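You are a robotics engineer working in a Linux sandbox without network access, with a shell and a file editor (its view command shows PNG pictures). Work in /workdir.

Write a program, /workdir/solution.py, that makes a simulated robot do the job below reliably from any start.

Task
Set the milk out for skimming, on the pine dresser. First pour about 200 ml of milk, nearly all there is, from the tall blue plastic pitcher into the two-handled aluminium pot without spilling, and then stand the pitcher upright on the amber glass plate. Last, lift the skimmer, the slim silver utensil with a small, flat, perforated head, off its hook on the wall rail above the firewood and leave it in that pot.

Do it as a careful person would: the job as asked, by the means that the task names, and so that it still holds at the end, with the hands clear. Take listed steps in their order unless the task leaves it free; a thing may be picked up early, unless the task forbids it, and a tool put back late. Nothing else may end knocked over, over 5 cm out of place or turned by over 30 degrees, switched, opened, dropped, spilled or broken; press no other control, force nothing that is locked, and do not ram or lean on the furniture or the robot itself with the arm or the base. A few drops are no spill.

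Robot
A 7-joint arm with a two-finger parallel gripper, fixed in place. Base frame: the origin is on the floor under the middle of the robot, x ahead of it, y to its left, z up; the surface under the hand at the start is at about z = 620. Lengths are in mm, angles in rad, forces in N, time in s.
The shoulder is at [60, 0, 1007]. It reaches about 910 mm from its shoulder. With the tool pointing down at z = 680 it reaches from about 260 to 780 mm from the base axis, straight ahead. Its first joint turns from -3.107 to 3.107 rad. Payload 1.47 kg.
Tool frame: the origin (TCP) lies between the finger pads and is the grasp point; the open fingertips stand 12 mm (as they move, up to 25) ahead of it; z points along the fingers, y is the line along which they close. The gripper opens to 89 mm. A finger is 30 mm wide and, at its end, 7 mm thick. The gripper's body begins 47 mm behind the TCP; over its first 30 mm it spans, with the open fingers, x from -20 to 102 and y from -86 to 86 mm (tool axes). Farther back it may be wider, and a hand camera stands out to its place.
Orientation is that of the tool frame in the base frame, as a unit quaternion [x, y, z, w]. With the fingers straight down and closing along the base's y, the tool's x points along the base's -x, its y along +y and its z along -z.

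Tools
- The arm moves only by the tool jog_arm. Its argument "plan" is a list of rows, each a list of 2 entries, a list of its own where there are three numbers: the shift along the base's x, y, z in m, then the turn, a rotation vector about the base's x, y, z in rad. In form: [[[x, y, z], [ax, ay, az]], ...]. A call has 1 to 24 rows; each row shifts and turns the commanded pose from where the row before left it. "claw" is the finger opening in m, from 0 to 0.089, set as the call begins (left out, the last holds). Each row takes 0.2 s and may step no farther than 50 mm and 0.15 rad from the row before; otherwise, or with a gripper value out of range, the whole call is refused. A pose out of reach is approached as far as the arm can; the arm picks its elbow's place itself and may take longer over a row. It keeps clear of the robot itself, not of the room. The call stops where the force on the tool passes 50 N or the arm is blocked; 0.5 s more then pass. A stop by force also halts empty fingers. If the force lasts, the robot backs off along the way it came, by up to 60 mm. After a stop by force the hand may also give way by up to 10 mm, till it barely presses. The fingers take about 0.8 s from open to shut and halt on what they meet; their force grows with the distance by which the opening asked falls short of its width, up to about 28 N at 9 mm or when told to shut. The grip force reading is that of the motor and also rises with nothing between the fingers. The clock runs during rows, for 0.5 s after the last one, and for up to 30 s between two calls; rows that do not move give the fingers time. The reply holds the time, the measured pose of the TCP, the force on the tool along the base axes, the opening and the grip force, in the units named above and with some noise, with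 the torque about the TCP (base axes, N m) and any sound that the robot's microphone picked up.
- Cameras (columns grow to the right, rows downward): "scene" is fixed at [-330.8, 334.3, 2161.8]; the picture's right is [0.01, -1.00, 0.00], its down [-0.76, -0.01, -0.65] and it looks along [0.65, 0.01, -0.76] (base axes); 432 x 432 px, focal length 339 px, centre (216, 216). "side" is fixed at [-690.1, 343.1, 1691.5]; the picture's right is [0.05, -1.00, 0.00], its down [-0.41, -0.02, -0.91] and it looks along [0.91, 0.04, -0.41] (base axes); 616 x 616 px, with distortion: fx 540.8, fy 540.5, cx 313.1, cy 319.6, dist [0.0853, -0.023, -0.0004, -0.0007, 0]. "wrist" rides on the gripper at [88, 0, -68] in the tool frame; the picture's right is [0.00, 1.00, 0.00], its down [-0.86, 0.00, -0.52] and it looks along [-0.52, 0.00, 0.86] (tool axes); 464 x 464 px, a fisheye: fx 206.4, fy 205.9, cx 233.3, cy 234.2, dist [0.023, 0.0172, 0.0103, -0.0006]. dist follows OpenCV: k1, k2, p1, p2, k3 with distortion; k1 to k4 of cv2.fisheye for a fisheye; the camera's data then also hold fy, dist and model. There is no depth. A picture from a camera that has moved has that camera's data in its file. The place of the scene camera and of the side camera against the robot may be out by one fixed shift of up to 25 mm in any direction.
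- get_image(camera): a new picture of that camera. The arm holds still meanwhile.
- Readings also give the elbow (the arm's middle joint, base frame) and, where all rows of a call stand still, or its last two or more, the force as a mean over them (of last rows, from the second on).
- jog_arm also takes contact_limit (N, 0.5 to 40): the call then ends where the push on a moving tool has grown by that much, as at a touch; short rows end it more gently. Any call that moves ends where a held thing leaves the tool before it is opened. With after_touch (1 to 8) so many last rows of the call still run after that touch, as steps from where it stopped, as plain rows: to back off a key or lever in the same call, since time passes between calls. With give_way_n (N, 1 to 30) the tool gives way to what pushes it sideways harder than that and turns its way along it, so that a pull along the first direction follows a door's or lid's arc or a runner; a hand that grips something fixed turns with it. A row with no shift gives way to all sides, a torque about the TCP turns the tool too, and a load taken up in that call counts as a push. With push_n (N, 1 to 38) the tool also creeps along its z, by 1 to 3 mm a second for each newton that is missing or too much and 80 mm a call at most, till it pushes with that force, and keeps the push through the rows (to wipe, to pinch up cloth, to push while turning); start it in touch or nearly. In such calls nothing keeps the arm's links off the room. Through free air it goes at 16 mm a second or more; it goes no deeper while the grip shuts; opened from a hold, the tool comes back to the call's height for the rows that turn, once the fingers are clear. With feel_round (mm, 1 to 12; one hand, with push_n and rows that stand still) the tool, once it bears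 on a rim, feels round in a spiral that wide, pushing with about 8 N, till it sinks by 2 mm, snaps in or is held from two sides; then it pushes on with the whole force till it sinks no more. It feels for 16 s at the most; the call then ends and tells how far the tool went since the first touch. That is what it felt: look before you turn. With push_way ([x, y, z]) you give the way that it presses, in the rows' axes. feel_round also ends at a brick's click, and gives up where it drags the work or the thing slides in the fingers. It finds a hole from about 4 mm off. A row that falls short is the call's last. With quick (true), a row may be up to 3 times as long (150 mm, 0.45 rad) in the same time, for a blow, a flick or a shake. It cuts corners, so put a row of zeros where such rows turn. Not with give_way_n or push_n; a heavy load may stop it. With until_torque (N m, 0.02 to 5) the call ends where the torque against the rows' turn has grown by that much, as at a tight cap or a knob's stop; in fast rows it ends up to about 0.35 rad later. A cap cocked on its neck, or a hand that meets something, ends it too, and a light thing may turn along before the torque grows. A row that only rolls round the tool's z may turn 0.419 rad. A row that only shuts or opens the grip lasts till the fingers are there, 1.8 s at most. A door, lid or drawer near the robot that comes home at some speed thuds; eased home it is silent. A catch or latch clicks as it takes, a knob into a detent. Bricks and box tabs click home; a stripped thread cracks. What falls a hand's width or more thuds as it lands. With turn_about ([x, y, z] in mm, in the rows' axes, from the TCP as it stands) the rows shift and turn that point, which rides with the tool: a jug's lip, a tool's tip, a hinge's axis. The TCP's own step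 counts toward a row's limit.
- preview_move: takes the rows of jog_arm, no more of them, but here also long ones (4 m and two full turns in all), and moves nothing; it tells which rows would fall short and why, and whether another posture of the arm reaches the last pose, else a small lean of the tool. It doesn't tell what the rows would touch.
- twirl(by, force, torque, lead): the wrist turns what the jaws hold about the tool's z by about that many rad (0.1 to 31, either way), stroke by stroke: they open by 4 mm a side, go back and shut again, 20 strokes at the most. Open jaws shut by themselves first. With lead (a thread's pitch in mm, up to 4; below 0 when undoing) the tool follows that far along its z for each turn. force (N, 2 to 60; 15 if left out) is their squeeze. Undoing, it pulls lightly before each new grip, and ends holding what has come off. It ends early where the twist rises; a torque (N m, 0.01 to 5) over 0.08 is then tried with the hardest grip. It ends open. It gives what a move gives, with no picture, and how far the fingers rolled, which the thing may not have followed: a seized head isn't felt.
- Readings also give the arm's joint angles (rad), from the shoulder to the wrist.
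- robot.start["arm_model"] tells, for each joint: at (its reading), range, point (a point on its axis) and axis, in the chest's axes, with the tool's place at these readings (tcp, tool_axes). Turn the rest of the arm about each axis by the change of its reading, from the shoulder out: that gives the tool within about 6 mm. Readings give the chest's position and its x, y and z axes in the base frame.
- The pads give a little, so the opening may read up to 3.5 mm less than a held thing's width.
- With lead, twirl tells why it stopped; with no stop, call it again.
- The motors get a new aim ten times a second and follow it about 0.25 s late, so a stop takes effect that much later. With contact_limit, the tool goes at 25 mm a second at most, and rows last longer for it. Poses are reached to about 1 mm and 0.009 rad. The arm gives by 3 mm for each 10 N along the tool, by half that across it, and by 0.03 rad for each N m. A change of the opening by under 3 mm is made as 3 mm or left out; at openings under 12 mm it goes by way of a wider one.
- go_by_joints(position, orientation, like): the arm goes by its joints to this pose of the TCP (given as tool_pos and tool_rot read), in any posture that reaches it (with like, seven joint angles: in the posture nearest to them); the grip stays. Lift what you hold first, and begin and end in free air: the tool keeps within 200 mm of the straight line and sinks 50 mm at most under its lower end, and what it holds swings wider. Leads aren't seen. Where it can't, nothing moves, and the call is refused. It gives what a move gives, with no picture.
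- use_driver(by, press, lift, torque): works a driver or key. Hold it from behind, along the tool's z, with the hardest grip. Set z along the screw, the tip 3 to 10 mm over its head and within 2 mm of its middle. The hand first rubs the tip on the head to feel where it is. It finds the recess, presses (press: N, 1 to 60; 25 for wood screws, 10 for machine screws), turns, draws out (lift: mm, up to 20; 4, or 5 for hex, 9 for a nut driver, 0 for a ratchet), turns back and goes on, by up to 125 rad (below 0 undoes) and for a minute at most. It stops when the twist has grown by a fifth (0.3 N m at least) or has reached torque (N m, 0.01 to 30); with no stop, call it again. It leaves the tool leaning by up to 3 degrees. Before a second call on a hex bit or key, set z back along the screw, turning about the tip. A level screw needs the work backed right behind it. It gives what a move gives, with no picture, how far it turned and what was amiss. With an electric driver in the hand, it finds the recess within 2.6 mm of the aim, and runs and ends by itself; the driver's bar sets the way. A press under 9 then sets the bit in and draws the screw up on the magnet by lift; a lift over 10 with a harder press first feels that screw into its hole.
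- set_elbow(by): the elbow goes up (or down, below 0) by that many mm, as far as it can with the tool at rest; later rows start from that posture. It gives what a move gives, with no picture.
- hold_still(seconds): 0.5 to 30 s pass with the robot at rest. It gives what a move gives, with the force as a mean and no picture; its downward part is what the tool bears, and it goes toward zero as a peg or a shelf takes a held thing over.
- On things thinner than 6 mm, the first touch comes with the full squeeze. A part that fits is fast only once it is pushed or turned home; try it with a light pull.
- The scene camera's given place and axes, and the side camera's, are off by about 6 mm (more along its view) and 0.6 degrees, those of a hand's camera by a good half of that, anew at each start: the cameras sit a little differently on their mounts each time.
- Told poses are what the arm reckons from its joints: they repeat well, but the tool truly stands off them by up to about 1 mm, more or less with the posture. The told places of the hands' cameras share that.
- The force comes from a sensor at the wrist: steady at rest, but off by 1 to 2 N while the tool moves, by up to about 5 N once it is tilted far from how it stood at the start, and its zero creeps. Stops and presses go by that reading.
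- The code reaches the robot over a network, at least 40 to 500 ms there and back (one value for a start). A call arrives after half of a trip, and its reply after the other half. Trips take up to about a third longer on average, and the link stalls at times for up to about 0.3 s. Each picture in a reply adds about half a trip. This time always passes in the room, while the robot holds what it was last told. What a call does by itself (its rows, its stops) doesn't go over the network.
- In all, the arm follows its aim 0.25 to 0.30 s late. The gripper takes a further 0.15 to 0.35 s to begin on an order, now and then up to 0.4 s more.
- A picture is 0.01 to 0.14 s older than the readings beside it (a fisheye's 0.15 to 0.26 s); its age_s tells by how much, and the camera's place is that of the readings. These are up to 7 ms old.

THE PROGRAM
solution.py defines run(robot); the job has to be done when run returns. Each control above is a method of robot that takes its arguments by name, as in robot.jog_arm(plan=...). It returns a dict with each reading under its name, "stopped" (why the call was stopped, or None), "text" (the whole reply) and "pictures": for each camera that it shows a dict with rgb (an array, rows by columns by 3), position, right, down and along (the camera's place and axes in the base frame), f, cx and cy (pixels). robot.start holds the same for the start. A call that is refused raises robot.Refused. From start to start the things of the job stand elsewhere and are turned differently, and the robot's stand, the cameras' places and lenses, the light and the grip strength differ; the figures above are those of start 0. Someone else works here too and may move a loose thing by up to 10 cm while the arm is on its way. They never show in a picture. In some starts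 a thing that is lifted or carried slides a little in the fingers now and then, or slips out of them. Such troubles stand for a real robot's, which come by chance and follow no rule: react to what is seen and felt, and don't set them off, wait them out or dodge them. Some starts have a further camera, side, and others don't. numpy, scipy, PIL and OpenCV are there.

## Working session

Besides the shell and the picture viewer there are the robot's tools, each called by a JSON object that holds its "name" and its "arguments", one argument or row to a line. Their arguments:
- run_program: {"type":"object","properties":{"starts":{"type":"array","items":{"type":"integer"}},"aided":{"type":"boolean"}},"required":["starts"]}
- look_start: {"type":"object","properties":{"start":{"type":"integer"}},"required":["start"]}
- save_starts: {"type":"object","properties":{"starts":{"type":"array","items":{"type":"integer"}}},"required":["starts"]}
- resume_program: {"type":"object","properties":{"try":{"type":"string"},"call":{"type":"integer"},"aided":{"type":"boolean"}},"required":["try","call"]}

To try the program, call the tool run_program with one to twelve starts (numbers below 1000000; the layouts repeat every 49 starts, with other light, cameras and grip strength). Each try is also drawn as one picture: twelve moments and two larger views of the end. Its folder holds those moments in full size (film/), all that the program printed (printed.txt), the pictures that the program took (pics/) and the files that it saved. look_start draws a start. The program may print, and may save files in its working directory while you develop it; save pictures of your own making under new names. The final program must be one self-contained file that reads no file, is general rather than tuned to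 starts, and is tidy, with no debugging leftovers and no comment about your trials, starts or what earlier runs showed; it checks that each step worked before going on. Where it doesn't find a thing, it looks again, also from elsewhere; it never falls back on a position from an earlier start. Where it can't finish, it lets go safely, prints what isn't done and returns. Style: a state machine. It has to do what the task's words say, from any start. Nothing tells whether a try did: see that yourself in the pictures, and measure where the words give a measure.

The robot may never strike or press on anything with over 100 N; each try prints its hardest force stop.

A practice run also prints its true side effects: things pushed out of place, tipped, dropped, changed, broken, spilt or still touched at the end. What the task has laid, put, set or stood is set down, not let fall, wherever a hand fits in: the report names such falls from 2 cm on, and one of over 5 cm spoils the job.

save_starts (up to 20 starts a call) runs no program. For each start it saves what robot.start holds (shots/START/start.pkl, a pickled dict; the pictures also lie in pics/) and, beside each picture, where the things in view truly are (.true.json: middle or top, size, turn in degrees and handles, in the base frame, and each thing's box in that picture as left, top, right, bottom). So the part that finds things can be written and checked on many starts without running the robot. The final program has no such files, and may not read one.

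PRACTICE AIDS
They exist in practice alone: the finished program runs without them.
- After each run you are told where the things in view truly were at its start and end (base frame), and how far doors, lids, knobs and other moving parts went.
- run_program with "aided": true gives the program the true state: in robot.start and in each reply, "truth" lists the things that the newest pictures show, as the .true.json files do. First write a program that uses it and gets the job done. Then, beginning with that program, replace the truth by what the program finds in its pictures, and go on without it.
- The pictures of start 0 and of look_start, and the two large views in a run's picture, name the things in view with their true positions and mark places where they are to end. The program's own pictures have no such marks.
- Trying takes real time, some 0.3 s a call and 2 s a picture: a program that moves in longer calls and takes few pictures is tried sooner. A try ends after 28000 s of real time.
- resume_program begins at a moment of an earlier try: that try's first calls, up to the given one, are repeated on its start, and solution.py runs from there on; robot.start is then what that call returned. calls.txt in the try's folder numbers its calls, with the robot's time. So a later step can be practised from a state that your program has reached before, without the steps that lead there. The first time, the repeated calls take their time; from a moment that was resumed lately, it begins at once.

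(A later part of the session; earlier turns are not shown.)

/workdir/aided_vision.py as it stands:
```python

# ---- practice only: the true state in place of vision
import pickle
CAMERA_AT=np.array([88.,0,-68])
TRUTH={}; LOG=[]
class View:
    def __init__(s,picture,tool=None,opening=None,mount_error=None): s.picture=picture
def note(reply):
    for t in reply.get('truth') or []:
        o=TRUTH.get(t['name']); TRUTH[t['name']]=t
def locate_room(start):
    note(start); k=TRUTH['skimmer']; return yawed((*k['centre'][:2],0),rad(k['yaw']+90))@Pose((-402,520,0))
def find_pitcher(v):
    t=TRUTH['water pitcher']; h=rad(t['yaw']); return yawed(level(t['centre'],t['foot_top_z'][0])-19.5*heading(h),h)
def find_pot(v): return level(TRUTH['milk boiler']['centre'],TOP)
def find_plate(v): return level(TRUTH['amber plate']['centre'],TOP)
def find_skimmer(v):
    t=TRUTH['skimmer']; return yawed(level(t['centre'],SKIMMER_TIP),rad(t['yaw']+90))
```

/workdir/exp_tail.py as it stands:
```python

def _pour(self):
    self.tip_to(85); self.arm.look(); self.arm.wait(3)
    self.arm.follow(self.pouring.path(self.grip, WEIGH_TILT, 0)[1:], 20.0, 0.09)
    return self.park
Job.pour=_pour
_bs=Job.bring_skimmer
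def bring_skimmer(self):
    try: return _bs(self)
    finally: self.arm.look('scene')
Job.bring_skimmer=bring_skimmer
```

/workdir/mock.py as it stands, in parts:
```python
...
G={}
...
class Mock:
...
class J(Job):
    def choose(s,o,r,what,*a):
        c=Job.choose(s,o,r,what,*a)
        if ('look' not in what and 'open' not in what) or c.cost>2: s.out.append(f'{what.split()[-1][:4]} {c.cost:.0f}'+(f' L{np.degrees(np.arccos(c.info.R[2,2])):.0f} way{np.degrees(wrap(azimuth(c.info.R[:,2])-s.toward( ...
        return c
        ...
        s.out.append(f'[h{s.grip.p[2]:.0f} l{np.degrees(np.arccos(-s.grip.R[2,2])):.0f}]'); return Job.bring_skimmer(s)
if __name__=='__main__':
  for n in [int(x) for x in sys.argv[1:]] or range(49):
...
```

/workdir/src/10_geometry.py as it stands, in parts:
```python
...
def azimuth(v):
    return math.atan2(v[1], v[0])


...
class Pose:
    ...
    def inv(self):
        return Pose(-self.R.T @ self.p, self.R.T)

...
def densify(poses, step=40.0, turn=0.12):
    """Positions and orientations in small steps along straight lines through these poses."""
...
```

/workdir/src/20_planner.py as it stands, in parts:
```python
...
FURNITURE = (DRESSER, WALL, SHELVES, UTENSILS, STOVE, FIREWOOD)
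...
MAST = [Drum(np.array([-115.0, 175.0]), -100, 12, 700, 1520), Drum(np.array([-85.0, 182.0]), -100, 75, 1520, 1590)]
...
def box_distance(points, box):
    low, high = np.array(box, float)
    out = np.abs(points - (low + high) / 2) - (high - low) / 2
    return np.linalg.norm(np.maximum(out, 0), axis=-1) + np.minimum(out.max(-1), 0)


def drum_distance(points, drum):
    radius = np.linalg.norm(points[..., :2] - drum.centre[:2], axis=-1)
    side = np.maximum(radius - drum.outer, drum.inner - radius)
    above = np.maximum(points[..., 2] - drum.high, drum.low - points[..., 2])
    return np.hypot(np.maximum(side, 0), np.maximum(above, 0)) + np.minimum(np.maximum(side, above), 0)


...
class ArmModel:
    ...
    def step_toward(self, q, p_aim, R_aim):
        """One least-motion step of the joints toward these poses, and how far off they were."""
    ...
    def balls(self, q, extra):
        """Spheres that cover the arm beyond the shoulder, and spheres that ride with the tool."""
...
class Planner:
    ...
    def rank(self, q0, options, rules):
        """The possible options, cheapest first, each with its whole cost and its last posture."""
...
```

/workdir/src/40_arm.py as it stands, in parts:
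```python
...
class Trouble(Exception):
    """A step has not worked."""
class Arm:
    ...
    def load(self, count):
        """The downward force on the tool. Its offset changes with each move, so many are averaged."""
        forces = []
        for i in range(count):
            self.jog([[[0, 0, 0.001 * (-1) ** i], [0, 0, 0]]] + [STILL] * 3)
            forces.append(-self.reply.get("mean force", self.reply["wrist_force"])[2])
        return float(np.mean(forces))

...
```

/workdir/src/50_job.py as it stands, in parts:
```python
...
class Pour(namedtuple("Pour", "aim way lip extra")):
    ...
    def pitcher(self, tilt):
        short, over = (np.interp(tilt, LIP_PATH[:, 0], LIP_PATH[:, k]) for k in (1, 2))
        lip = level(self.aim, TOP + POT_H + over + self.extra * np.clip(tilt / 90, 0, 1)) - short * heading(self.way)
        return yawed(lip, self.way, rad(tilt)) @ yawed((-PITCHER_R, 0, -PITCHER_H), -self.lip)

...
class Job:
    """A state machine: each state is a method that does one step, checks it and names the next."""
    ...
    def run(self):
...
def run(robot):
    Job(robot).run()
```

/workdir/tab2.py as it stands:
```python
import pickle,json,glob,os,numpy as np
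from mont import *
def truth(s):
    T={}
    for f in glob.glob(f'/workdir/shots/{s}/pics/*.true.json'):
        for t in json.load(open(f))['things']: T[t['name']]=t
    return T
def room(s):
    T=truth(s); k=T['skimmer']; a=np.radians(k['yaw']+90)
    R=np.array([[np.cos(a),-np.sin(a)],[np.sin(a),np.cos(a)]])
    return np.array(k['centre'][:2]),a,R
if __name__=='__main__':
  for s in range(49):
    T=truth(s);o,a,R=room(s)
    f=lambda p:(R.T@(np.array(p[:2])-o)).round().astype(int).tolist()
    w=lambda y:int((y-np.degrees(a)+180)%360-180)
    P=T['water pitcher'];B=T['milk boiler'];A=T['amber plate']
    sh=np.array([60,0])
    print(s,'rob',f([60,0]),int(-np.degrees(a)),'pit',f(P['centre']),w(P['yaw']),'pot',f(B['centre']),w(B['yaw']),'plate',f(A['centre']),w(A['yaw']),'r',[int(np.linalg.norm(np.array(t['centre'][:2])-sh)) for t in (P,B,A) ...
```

```bash
cd /workdir && cat > why.py <<'E'
"""why.py layout what-substring : explains the costs of one planning step"""
from mock import *
import collections
NAMES=['elbow','upper','wrist','wristA','wristB','fore90','fore180','fore270']
def explain(j,q,option,rules):
    out=[]; q=q[None].copy(); P=j.planner
    for li,(leg,r) in enumerate(zip(option.legs,rules)):
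        p,R=densify(leg,30.,.1); worst=(1e9,''); lw=(1e9,''); sl=(9,0); miss=0; sp=0
        for k in range(1,len(p)):
            old=q
            for _ in range(4): q,off=P.model.step_toward(q,p[k:k+1],R[k:k+1])
            sp=max(sp,np.abs(q-old).max()); miss=max(miss,off[0]); c,rr=P.model.balls(q,r.balls)
            obs=[(f'box{FURNITURE.index(b)}',lambda x,b=b:box_distance(P.room.inv()(x),b)) for b in r.boxes]+[(f'drum{d.outer:.0f}',lambda x,d=d:drum_distance(x,d)) for d in r.drums+MAST]
            for name,f in obs:
                g=f(c[0])-rr; i=g.argmin(); worst=min(worst,(g[i],f'{name}/{NAMES[i] if i<8 else "hand%d"%(i-8)}'))
                if r.load is not None: lw=min(lw,(f(p[k]+r.load@R[k].T).min(),name))
            t=np.minimum(q-P.model.limits[:,0],P.model.limits[:,1]-q)[0]; sl=min(sl,(t.min(),t.argmin()+1))
            if worst[0]<5 or lw[0]<4 or sl[0]<.04 or miss>1.5:
                return out,f'leg{li} '+(worst[1] if worst[0]<5 else 'load '+lw[1] if lw[0]<4 else f'joint{sl[1]}' if sl[0]<.04 else 'reach')
        out.append(f'leg{li}: {worst[1]} {worst[0]:.0f} load {min(lw[0],99):.0f} j{sl[1]} {sl[0]:.2f} v{sp:.2f}')
    return out,None
def report(j,q,o,r,ind=''):
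    rk=j.planner.rank(q,o,r); print(ind,len(o),'options',len(rk),'ok; q',q)
    sub=[o[i] for i in np.random.RandomState(0).permutation(len(o))[:40]]
    print(ind,collections.Counter(explain(j,q,x,r)[1] for x in sub).most_common(6))
    for x,_ in rk[:1]: print(ind,'best %.1f'%x.cost,explain(j,q,x,r)[0])
    return rk
if __name__=='__main__':
  for arg in sys.argv[1:]:
    n,key=arg.split(':'); r=Mock(int(n)); G['TRUTH'].clear(); j=J(r); j.out=[]
    def ch(o,rules,what,seq=None):
        if key not in what: return Job.choose(j,o,rules,what,seq)
        I=j.room.inv(); print('==',n,what,'pit',I(j.pitcher.p).round(),'pot',I(j.pot).round(),'plate',I(j.plate).round())
        rk=report(j,j.arm.joints,o,rules)
        for x,q in rk[:20:10] if seq else []:
            if isinstance(x.info,Pose): print('   sequel of',I(x.info.p).round(),np.degrees(azimuth((I@x.info).R[:,0])).round())
            report(j,q,*seq(x),'    ')
        raise Trouble('x')
    j.choose=ch
    try: j.run()
    except Trouble: pass
E
OMP_NUM_THREADS=1 python why.py 17:down 35:down 2:handle 48:handle 1:down | grep -v ": x" | cut -c1-260
```

```text
== 17 to set the pitcher down pit [182. 448. 865.] pot [141.  70. 865.] plate [363. 380. 865.]
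 160 options 160 ok; q [ 0.65 -0.08  1.01  1.93  0.08  1.26 -0.03]
 [(None, 40)]
 best 0.1 ['leg0: drum12/fore180 72 load 23 j4 1.23 v0.10', 'leg1: box0/hand0 85 load 99 j4 1.28 v0.06']
   sequel of [ 70. 330. 865.] -130.0
     168 options 0 ok; q [ 0.78  0.17  1.13  1.71 -0.16  1.36  0.02]
     [('leg0 drum12/fore180', 29), ('leg0 reach', 6), ('leg0 drum50/hand0', 5)]
   sequel of [120. 356. 865.] -150.0
     168 options 0 ok; q [ 1.03  0.49  1.01  1.38 -0.41  1.49  0.45]
     [('leg0 drum12/fore180', 17), ('leg0 drum50/hand0', 14), ('leg0 reach', 9)]
== 35 to set the pitcher down pit [ 91. 308. 865.] pot [133.  71. 865.] plate [324. 352. 865.]
 264 options 160 ok; q [ 0.94 -0.17  0.71  2.01  0.11  1.26 -0.49]
 [(None, 21), ('leg0 joint7', 18), ('leg0 load drum118', 1)]
 best 0.1 ['leg0: drum12/fore180 60 load 24 j4 1.15 v0.06', 'leg1: box0/hand0 85 load 99 j4 1.40 v0.07']
   sequel of [ 70. 408. 865.] 170.0
     240 options 0 ok; q [ 1.11  0.26  0.85  1.58 -0.2   1.39 -0.99]
     [('leg0 drum12/fore180', 13), ('leg0 drum12/elbow', 9), ('leg0 joint7', 7), ('leg0 drum50/hand0', 7), ('leg0 reach', 2), ('leg0 drum20/hand0', 2)]
   sequel of [ 95. 330. 865.] 170.0
     240 options 0 ok; q [ 0.99  0.    0.72  1.81 -0.    1.33 -1.25]
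     [('leg0 joint7', 13), ('leg0 drum12/fore90', 10), ('leg0 drum50/hand0', 7), ('leg0 drum20/hand0', 5), ('leg0 drum12/fore180', 5)]
== 2 to take the handle pit [ 70. 382. 865.] pot [224. 112. 865.] plate [325. 391. 865.]
 240 options 0 ok; q [-0.3  -0.18  1.2   1.8   0.26  0.86 -0.17]
 [('leg0 drum12/elbow', 22), ('leg0 reach', 17), ('leg0 joint4', 1)]
== 48 to take the handle pit [120. 382. 865.] pot [157.  88. 865.] plate [346. 410. 865.]
 240 options 0 ok; q [ 0.85 -0.26  0.75  1.93  0.29  0.86 -0.2 ]
 [('leg0 drum12/fore180', 22), ('leg0 reach', 18)]
== 1 to set the pitcher down pit [123. 453. 865.] pot [160. 131. 865.] plate [354. 400. 865.]
 320 options 4 ok; q [ 0.18  0.55  1.08  1.5  -0.48  1.18 -0.02]
 [('leg0 reach', 27), ('leg0 load drum118', 12), ('leg1 reach', 1)]
 best 3.4 ['leg0: drum118/hand0 81 load 11 j4 0.95 v0.10', 'leg1: drum118/hand1 74 load 99 j4 1.10 v0.14']
   sequel of [ 70. 304. 865.] -130.0
     240 options 15 ok; q [ 0.7   0.62  0.73  1.1  -0.6   1.6   1.77]
     [('leg0 drum50/hand0', 20), ('leg0 joint7', 5), ('leg0 reach', 5), (None, 3), ('leg0 drum12/fore270', 3), ('leg2 drum118/hand0', 2)]
     best 15.8 ['leg0: drum20/hand0 15 load 99 j4 0.35 v0.18', 'leg1: drum118/hand1 13 load 99 j4 0.37 v0.21', 'leg2: drum118/hand1 21 load 99 j4 0.57 v0.29', 'leg3: box2/hand8 37 load 99 j3 0.80 v0.07']
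```

```bash
cd /workdir && ls && cat build.sh && wc -l src/*.py *.py
```

```text
aided_vision.py
body.py
build.sh
cam.py
dbg_tail.py
exp_common.py
exp_tail.py
kin.py
logs.py
m1.txt
m2.txt
mock.py
mont.py
pics
plan_test.py
plan_test2.py
runs
shots
showlog.py
solution.py
src
start0
t1.py
t2.py
t3.py
t4.py
t5.py
t6.py
tab.py
tab2.py
tr.sh
v
why.py
xlib.py
#!/bin/bash
# build.sh aided | debug | final
cd /workdir
case $1 in
 aided) cat src/10_*.py src/20_*.py aided_vision.py src/40_*.py src/50_*.py exp_tail.py dbg_tail.py > solution.py;;
 debug) cat src/*.py dbg_tail.py > solution.py;;
 final) cat src/*.py > solution.py;;
esac
python -c "import ast;ast.parse(open('/workdir/solution.py').read())" && wc -l solution.py
   120 src/10_geometry.py
   164 src/20_planner.py
    74 src/40_arm.py
   413 src/50_job.py
    18 aided_vision.py
    19 body.py
    43 cam.py
    44 dbg_tail.py
    46 exp_common.py
    11 exp_tail.py
    17 kin.py
    12 logs.py
    44 mock.py
    16 mont.py
    49 plan_test.py
    25 plan_test2.py
     4 showlog.py
   829 solution.py
    11 t1.py
    36 t2.py
     6 t3.py
    15 t4.py
    12 t5.py
    15 t6.py
     7 tab.py
    19 tab2.py
    41 why.py
    28 xlib.py
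  2138 total
```

```bash
cd /workdir && cat src/10_geometry.py src/20_planner.py
```

```text
import itertools
import math
from collections import namedtuple

import cv2
import numpy as np
from scipy.optimize import least_squares
from scipy.spatial.transform import Rotation

UP = np.array([0.0, 0.0, 1.0])

# The things of the job (mm).
TOP = 865.0
PITCHER_R, PITCHER_H, PITCHER_BORE, PITCHER_DEPTH = 50.0, 140.0, 47.5, 136.0
HANDLE_OUT, HANDLE_TOP, HANDLE_BOTTOM = 84.0, 118.0, 38.0
POT_R, POT_H, POT_FLOOR, POT_HANDLE_R = 75.0, 130.0, 4.0, 118.0
PLATE_R, PLATE_H = 105.0, 25.0
SKIMMER_TIP, SKIMMER_HEAD_R, SKIMMER_BAR_TOP, SKIMMER_RING = 1277.0, 45.0, 1600.0, 1615.0

# The furniture as boxes (low corner, high corner) in the room's frame: x runs toward the wall,
# y along it to the left, and the origin lies on the floor under the dresser's right front corner.
DRESSER = ((0, 0, 0), (465, 1500, TOP))
WALL = ((474, -3000, 0), (900, 3000, 3000))
SHELVES = ((274, 15, 1172), (474, 1500, 2200))
UTENSILS = ((370, -1300, 1250), (474, -220, 1700))
STOVE = ((-250, -2000, 0), (474, -600, 900))
FIREWOOD = ((0, -600, 0), (474, 0, 760))
RAIL_X = 402.0


def unit(v):
    v = np.asarray(v, float)
    return v / np.linalg.norm(v, axis=-1, keepdims=True)


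def heading(angle):
    """The level unit vector of this azimuth."""
    angle = np.asarray(angle, float)
    return np.stack([np.cos(angle), np.sin(angle), np.zeros_like(angle)], -1)


def azimuth(v):
    return math.atan2(v[1], v[0])


def wrap(angle):
    return (angle + np.pi) % (2 * np.pi) - np.pi


def rad(degrees):
    return np.radians(degrees)


class Pose:
    """A rigid transform; a @ b composes, a(points) maps points."""

    def __init__(self, p=(0, 0, 0), R=np.eye(3)):
        self.p, self.R = np.array(p, float), np.array(R, float)

    def __matmul__(self, other):
        return Pose(self.p + self.R @ other.p, self.R @ other.R)

    def __call__(self, points):
        return np.asarray(points, float) @ self.R.T + self.p

    def inv(self):
        return Pose(-self.R.T @ self.p, self.R.T)

    def shifted(self, by):
        return Pose(self.p + by, self.R)

    def turn_to(self, other):
        return Rotation.from_matrix(other.R @ self.R.T).as_rotvec()


def yawed(p, yaw, pitch=0.0):
    """The pose at p that is turned by yaw about the vertical and then tips its z toward its x."""
    c, s, cp, sp = math.cos(yaw), math.sin(yaw), math.cos(pitch), math.sin(pitch)
    return Pose(p, [[c * cp, -s, c * sp], [s * cp, c, s * sp], [-sp, 0, cp]])


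def pointing(p, yaw, lean):
    """The tool at p, leaning from straight down toward the azimuth yaw, its camera on top."""
    return yawed(p, yaw + np.pi, lean - np.pi)


def densify(poses, step=40.0, turn=0.12):
    """Positions and orientations in small steps along straight lines through these poses."""
    ps, Rs = [poses[0].p[None]], [poses[0].R[None]]
    for a, b in zip(poses, poses[1:]):
        w = a.turn_to(b)
        n = max(1, math.ceil(max(np.linalg.norm(b.p - a.p) / step, np.linalg.norm(w) / turn)))
        t = np.arange(1, n + 1)[:, None] / n
        ps.append(a.p + t * (b.p - a.p))
        Rs.append(Rotation.from_rotvec(t * w).as_matrix() @ a.R)
    return np.concatenate(ps), np.concatenate(Rs)


def ring(radius, z, count):
    return radius * heading(np.arange(count) * 2 * np.pi / count) + z * UP


def level(p, z):
    return np.array([p[0], p[1], z], float)


def apart(a, b):
    """The level distance between two points."""
    return math.hypot(a[0] - b[0], a[1] - b[1])


# The pitcher's frame stands in the middle of its foot, with x toward the handle. The skimmer's
# stands at the tip of its head, with z along the bar and x toward the wall as it hangs.
HANDLE_LINE = np.array([(r, 0, HANDLE_TOP) for r in (56, 63, 70, 77)]
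                       + [(HANDLE_OUT, 0, z) for z in range(112, 40, -10)]
                       + [(r, 0, HANDLE_BOTTOM) for r in (77, 70, 63, 56)], float)
PITCHER_POINTS = np.concatenate([ring(PITCHER_R, z, 12) for z in (0, 45, 80, 110, PITCHER_H)]
                                + [HANDLE_LINE[3:13:3] + (5, 0, 0)])
SKIMMER_POINTS = np.concatenate([ring(SKIMMER_HEAD_R, 0, 8)[:, [2, 0, 1]] + SKIMMER_HEAD_R * UP,
                                 np.arange(120, 360, 38)[:, None] * UP])


# ---------------------------------------------------------------- the arm's model and its paths

HAND_BALLS = np.array([
    (0, 0, 5, 22), (0, 32, -38, 22), (0, -32, -38, 22), (0, 24, -75, 33), (0, -24, -75, 33),
    (0, 14, -115, 40), (0, -14, -115, 40), (-40, 0, -110, 30), (88, 0, -85, 27), (58, 0, -115, 18),
    (0, 0, -160, 42), (0, 0, -205, 44), (0, 0, -255, 50)], float)
OPEN_HAND_BALLS = np.vstack([HAND_BALLS, (0, 50, 0, 18), (0, -50, 0, 18), (0, 66, -42, 22), (0, -66, -42, 22)])
FURNITURE = (DRESSER, WALL, SHELVES, UTENSILS, STOVE, FIREWOOD)
IMPOSSIBLE = 1000.0

# An upright tube (solid if its inner radius is negative).
Drum = namedtuple("Drum", "centre inner outer low high")
MAST = [Drum(np.array([-115.0, 175.0]), -100, 12, 700, 1520), Drum(np.array([-85.0, 182.0]), -100, 75, 1520, 1590)]
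# What one leg of a path has to keep clear of, and with what: the hand's spheres and a load's points.
Rules = namedtuple("Rules", "drums boxes balls load", defaults=(FURNITURE, HAND_BALLS, None))
# One way to do a step: a cost of its own, its legs (lists of poses) and what else describes it.
Option = namedtuple("Option", "cost legs info", defaults=(None,))


def box_distance(points, box):
    low, high = np.array(box, float)
    out = np.abs(points - (low + high) / 2) - (high - low) / 2
    return np.linalg.norm(np.maximum(out, 0), axis=-1) + np.minimum(out.max(-1), 0)


def drum_distance(points, drum):
    radius = np.linalg.norm(points[..., :2] - drum.centre[:2], axis=-1)
    side = np.maximum(radius - drum.outer, drum.inner - radius)
    above = np.maximum(points[..., 2] - drum.high, drum.low - points[..., 2])
    return np.hypot(np.maximum(side, 0), np.maximum(above, 0)) + np.minimum(np.maximum(side, above), 0)


def nearness(gap, load_gap):
    """The cost of passing obstacles at these distances with the robot and with its load."""
    return ((np.maximum(0, 40 - gap) / 12) ** 2 + (np.maximum(0, 16 - load_gap) / 5) ** 2
            + IMPOSSIBLE * ((gap < 5) | (load_gap < 4)))


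class ArmModel:
    """Kinematics of the arm, for many postures at once."""

    def __init__(self, start):
        model, chest = start["arm_model"], np.array(start["chest position"], float)
        self.at, self.limits = np.array(model["at"]), np.array(model["range"])
        self.points, self.axes = np.array(model["point"]) + chest, unit(model["axis"])
        self.tcp = np.array(model["tcp"]) + chest
        self.tool = Rotation.from_matrix(np.array(model["tool_axes"]).T).as_matrix()
        self.shoulder = self.points[0]
        self.cross = np.array([np.cross(a, np.eye(3)).T for a in self.axes])

    def forward(self, q):
        """The tool's positions and orientations, and the joints' points and axes."""
        R, shift = np.tile(np.eye(3), (len(q), 1, 1)), np.zeros((len(q), 3))
        points, axes = np.empty((len(q), 7, 3)), np.empty((len(q), 7, 3))
        for i, K in enumerate(self.cross):
            points[:, i], axes[:, i] = R @ self.points[i] + shift, R @ self.axes[i]
            angle = (q[:, i] - self.at[i])[:, None, None]
            R = R @ (np.eye(3) + np.sin(angle) * K + (1 - np.cos(angle)) * (K @ K))
            shift = points[:, i] - R @ self.points[i]
        return R @ self.tcp + shift, R @ self.tool, points, axes

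    def step_toward(self, q, p_aim, R_aim):
        """One least-motion step of the joints toward these poses, and how far off they were."""
        p, R, points, axes = self.forward(q)
        J = np.concatenate([np.cross(axes, p[:, None] - points) / 1000, axes], 2)
        turn = Rotation.from_matrix(R_aim @ R.transpose(0, 2, 1)).as_rotvec()
        error = np.concatenate([(p_aim - p) / 1000, turn], 1)
        gain = np.linalg.solve(J.transpose(0, 2, 1) @ J + 2e-5 * np.eye(6), error[..., None])
        dq = (J @ gain)[..., 0]
        dq /= np.maximum(1, np.abs(dq).max(1, keepdims=True) / 0.5)
        return q + dq, np.linalg.norm(error[:, :3], axis=1) * 1000

    def balls(self, q, extra):
        """Spheres that cover the arm beyond the shoulder, and spheres that ride with the tool."""
        p, R, points, axes = self.forward(q)
        elbow, wrist = points[:, 3], points[:, 5]
        links = [(elbow, 75), ((elbow + points[:, 1]) / 2, 70), (wrist, 48),
                 (wrist + 50 * axes[:, 5], 45), (wrist - 50 * axes[:, 5], 45),
                 (wrist - 90 * axes[:, 4], 58), (wrist - 180 * axes[:, 4], 56), (wrist - 270 * axes[:, 4], 60)]
        riding = p[:, None] + extra[:, :3] @ R.transpose(0, 2, 1)
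        centres = np.concatenate([np.stack([c for c, _ in links], 1), riding], 1)
        return centres, np.concatenate([[r for _, r in links], extra[:, 3]])


def turns(a, b):
    """Straight paths from a to b, turning the short way and, in a wide turn, the long way too."""
    w = a.turn_to(b)
    angle = np.linalg.norm(w)
    if angle < 1.0:
        return [[a, b]]
    back = w * (1 - 2 * np.pi / angle)
    via = [Pose(a.p + t * (b.p - a.p), Rotation.from_rotvec(t * back).as_matrix() @ a.R) for t in (1 / 3, 2 / 3)]
    return [[a, b], [a, *via, b]]


class Planner:
    """Follows candidate paths with the arm's model and rates their clearance and ease."""

    def __init__(self, model, room):
        self.model, self.room = model, room

    def clearance(self, points, rules):
        local = self.room.inv()(points)
        return np.min([box_distance(local, b) for b in rules.boxes]
                      + [drum_distance(points, d) for d in rules.drums + MAST], 0)

    def rate(self, q, paths, rules):
        """The cost and the last posture of each path, begun in the postures q."""
        dense = [densify(path, 30.0, 0.1) for path in paths]
        steps, q = np.array([len(p) for p, _ in dense]), q.copy()
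        gap, load_gap, slack = np.full((3, len(q)), np.inf)
        speed, miss, travel = np.zeros((3, len(q)))
        failed = np.zeros(len(q), bool)
        for k in range(1, steps.max()):
            on = np.flatnonzero((steps > k) & ~failed)
            if not len(on):
                break
            p_aim, R_aim = (np.array([dense[i][part][k] for i in on]) for part in (0, 1))
            new = q[on]
            for _ in range(4):
                new, off = self.model.step_toward(new, p_aim, R_aim)
            moved = np.abs(new - q[on]).max(1)
            q[on] = new
            centres, radii = self.model.balls(new, rules.balls)
            gap[on] = np.minimum(gap[on], (self.clearance(centres, rules) - radii).min(1))
            if rules.load is not None:
                points = p_aim[:, None] + rules.load @ R_aim.transpose(0, 2, 1)
                load_gap[on] = np.minimum(load_gap[on], self.clearance(points, rules).min(1))
            to_limit = np.minimum(new - self.model.limits[:, 0], self.model.limits[:, 1] - new)
            slack[on] = np.minimum(slack[on], to_limit.min(1))
            speed[on], miss[on] = np.maximum(speed[on], moved), np.maximum(miss[on], off)
            travel[on] += moved
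            failed = (nearness(gap, load_gap) >= IMPOSSIBLE) | (slack < 0.04) | (miss > 1.5)
        cost = (0.1 * travel + nearness(gap, load_gap)
                + (np.maximum(0, 0.4 - slack) / 0.14) ** 2 + (np.maximum(0, speed - 0.17) / 0.07) ** 2)
        return cost + IMPOSSIBLE * failed, q

    def crowding(self, poses, rules):
        """The cost of having the hand and its load in each of these poses, whatever the arm does."""
        p, R = np.array([pose.p for pose in poses])[:, None], np.array([pose.R.T for pose in poses])
        gap = (self.clearance(p + rules.balls[:, :3] @ R, rules) - rules.balls[:, 3]).min(1)
        return nearness(gap, np.inf if rules.load is None else self.clearance(p + rules.load @ R, rules).min(1))

    def rank(self, q0, options, rules):
        """The possible options, cheapest first, each with its whole cost and its last posture."""
        cost, q = np.array([o.cost for o in options], float), np.tile(q0, (len(options), 1))
        for leg, leg_rules in enumerate(rules):
            on = np.flatnonzero(cost < IMPOSSIBLE)
            if len(on):
                more, q[on] = self.rate(q[on], [options[i].legs[leg] for i in on], leg_rules)
                cost[on] += more
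        return [(options[i]._replace(cost=cost[i]), q[i]) for i in np.argsort(cost) if cost[i] < IMPOSSIBLE]

    def routes(self, a, b):
        """Paths from a to b: straight ones, and ones by way of the open air in front of the wall."""
        paths = turns(a, b)
        middle = self.room.inv()((a.p + b.p) / 2)
        for x, rise, lean in itertools.product((40, 160), (0, 130), (25, 60)):
            p = self.room((x, middle[1], max(middle[2], 1200) + rise))
            via = pointing(p, azimuth(p - self.model.shoulder), rad(lean))
            paths += [first + [b] for first in turns(a, via)]
        return paths
```

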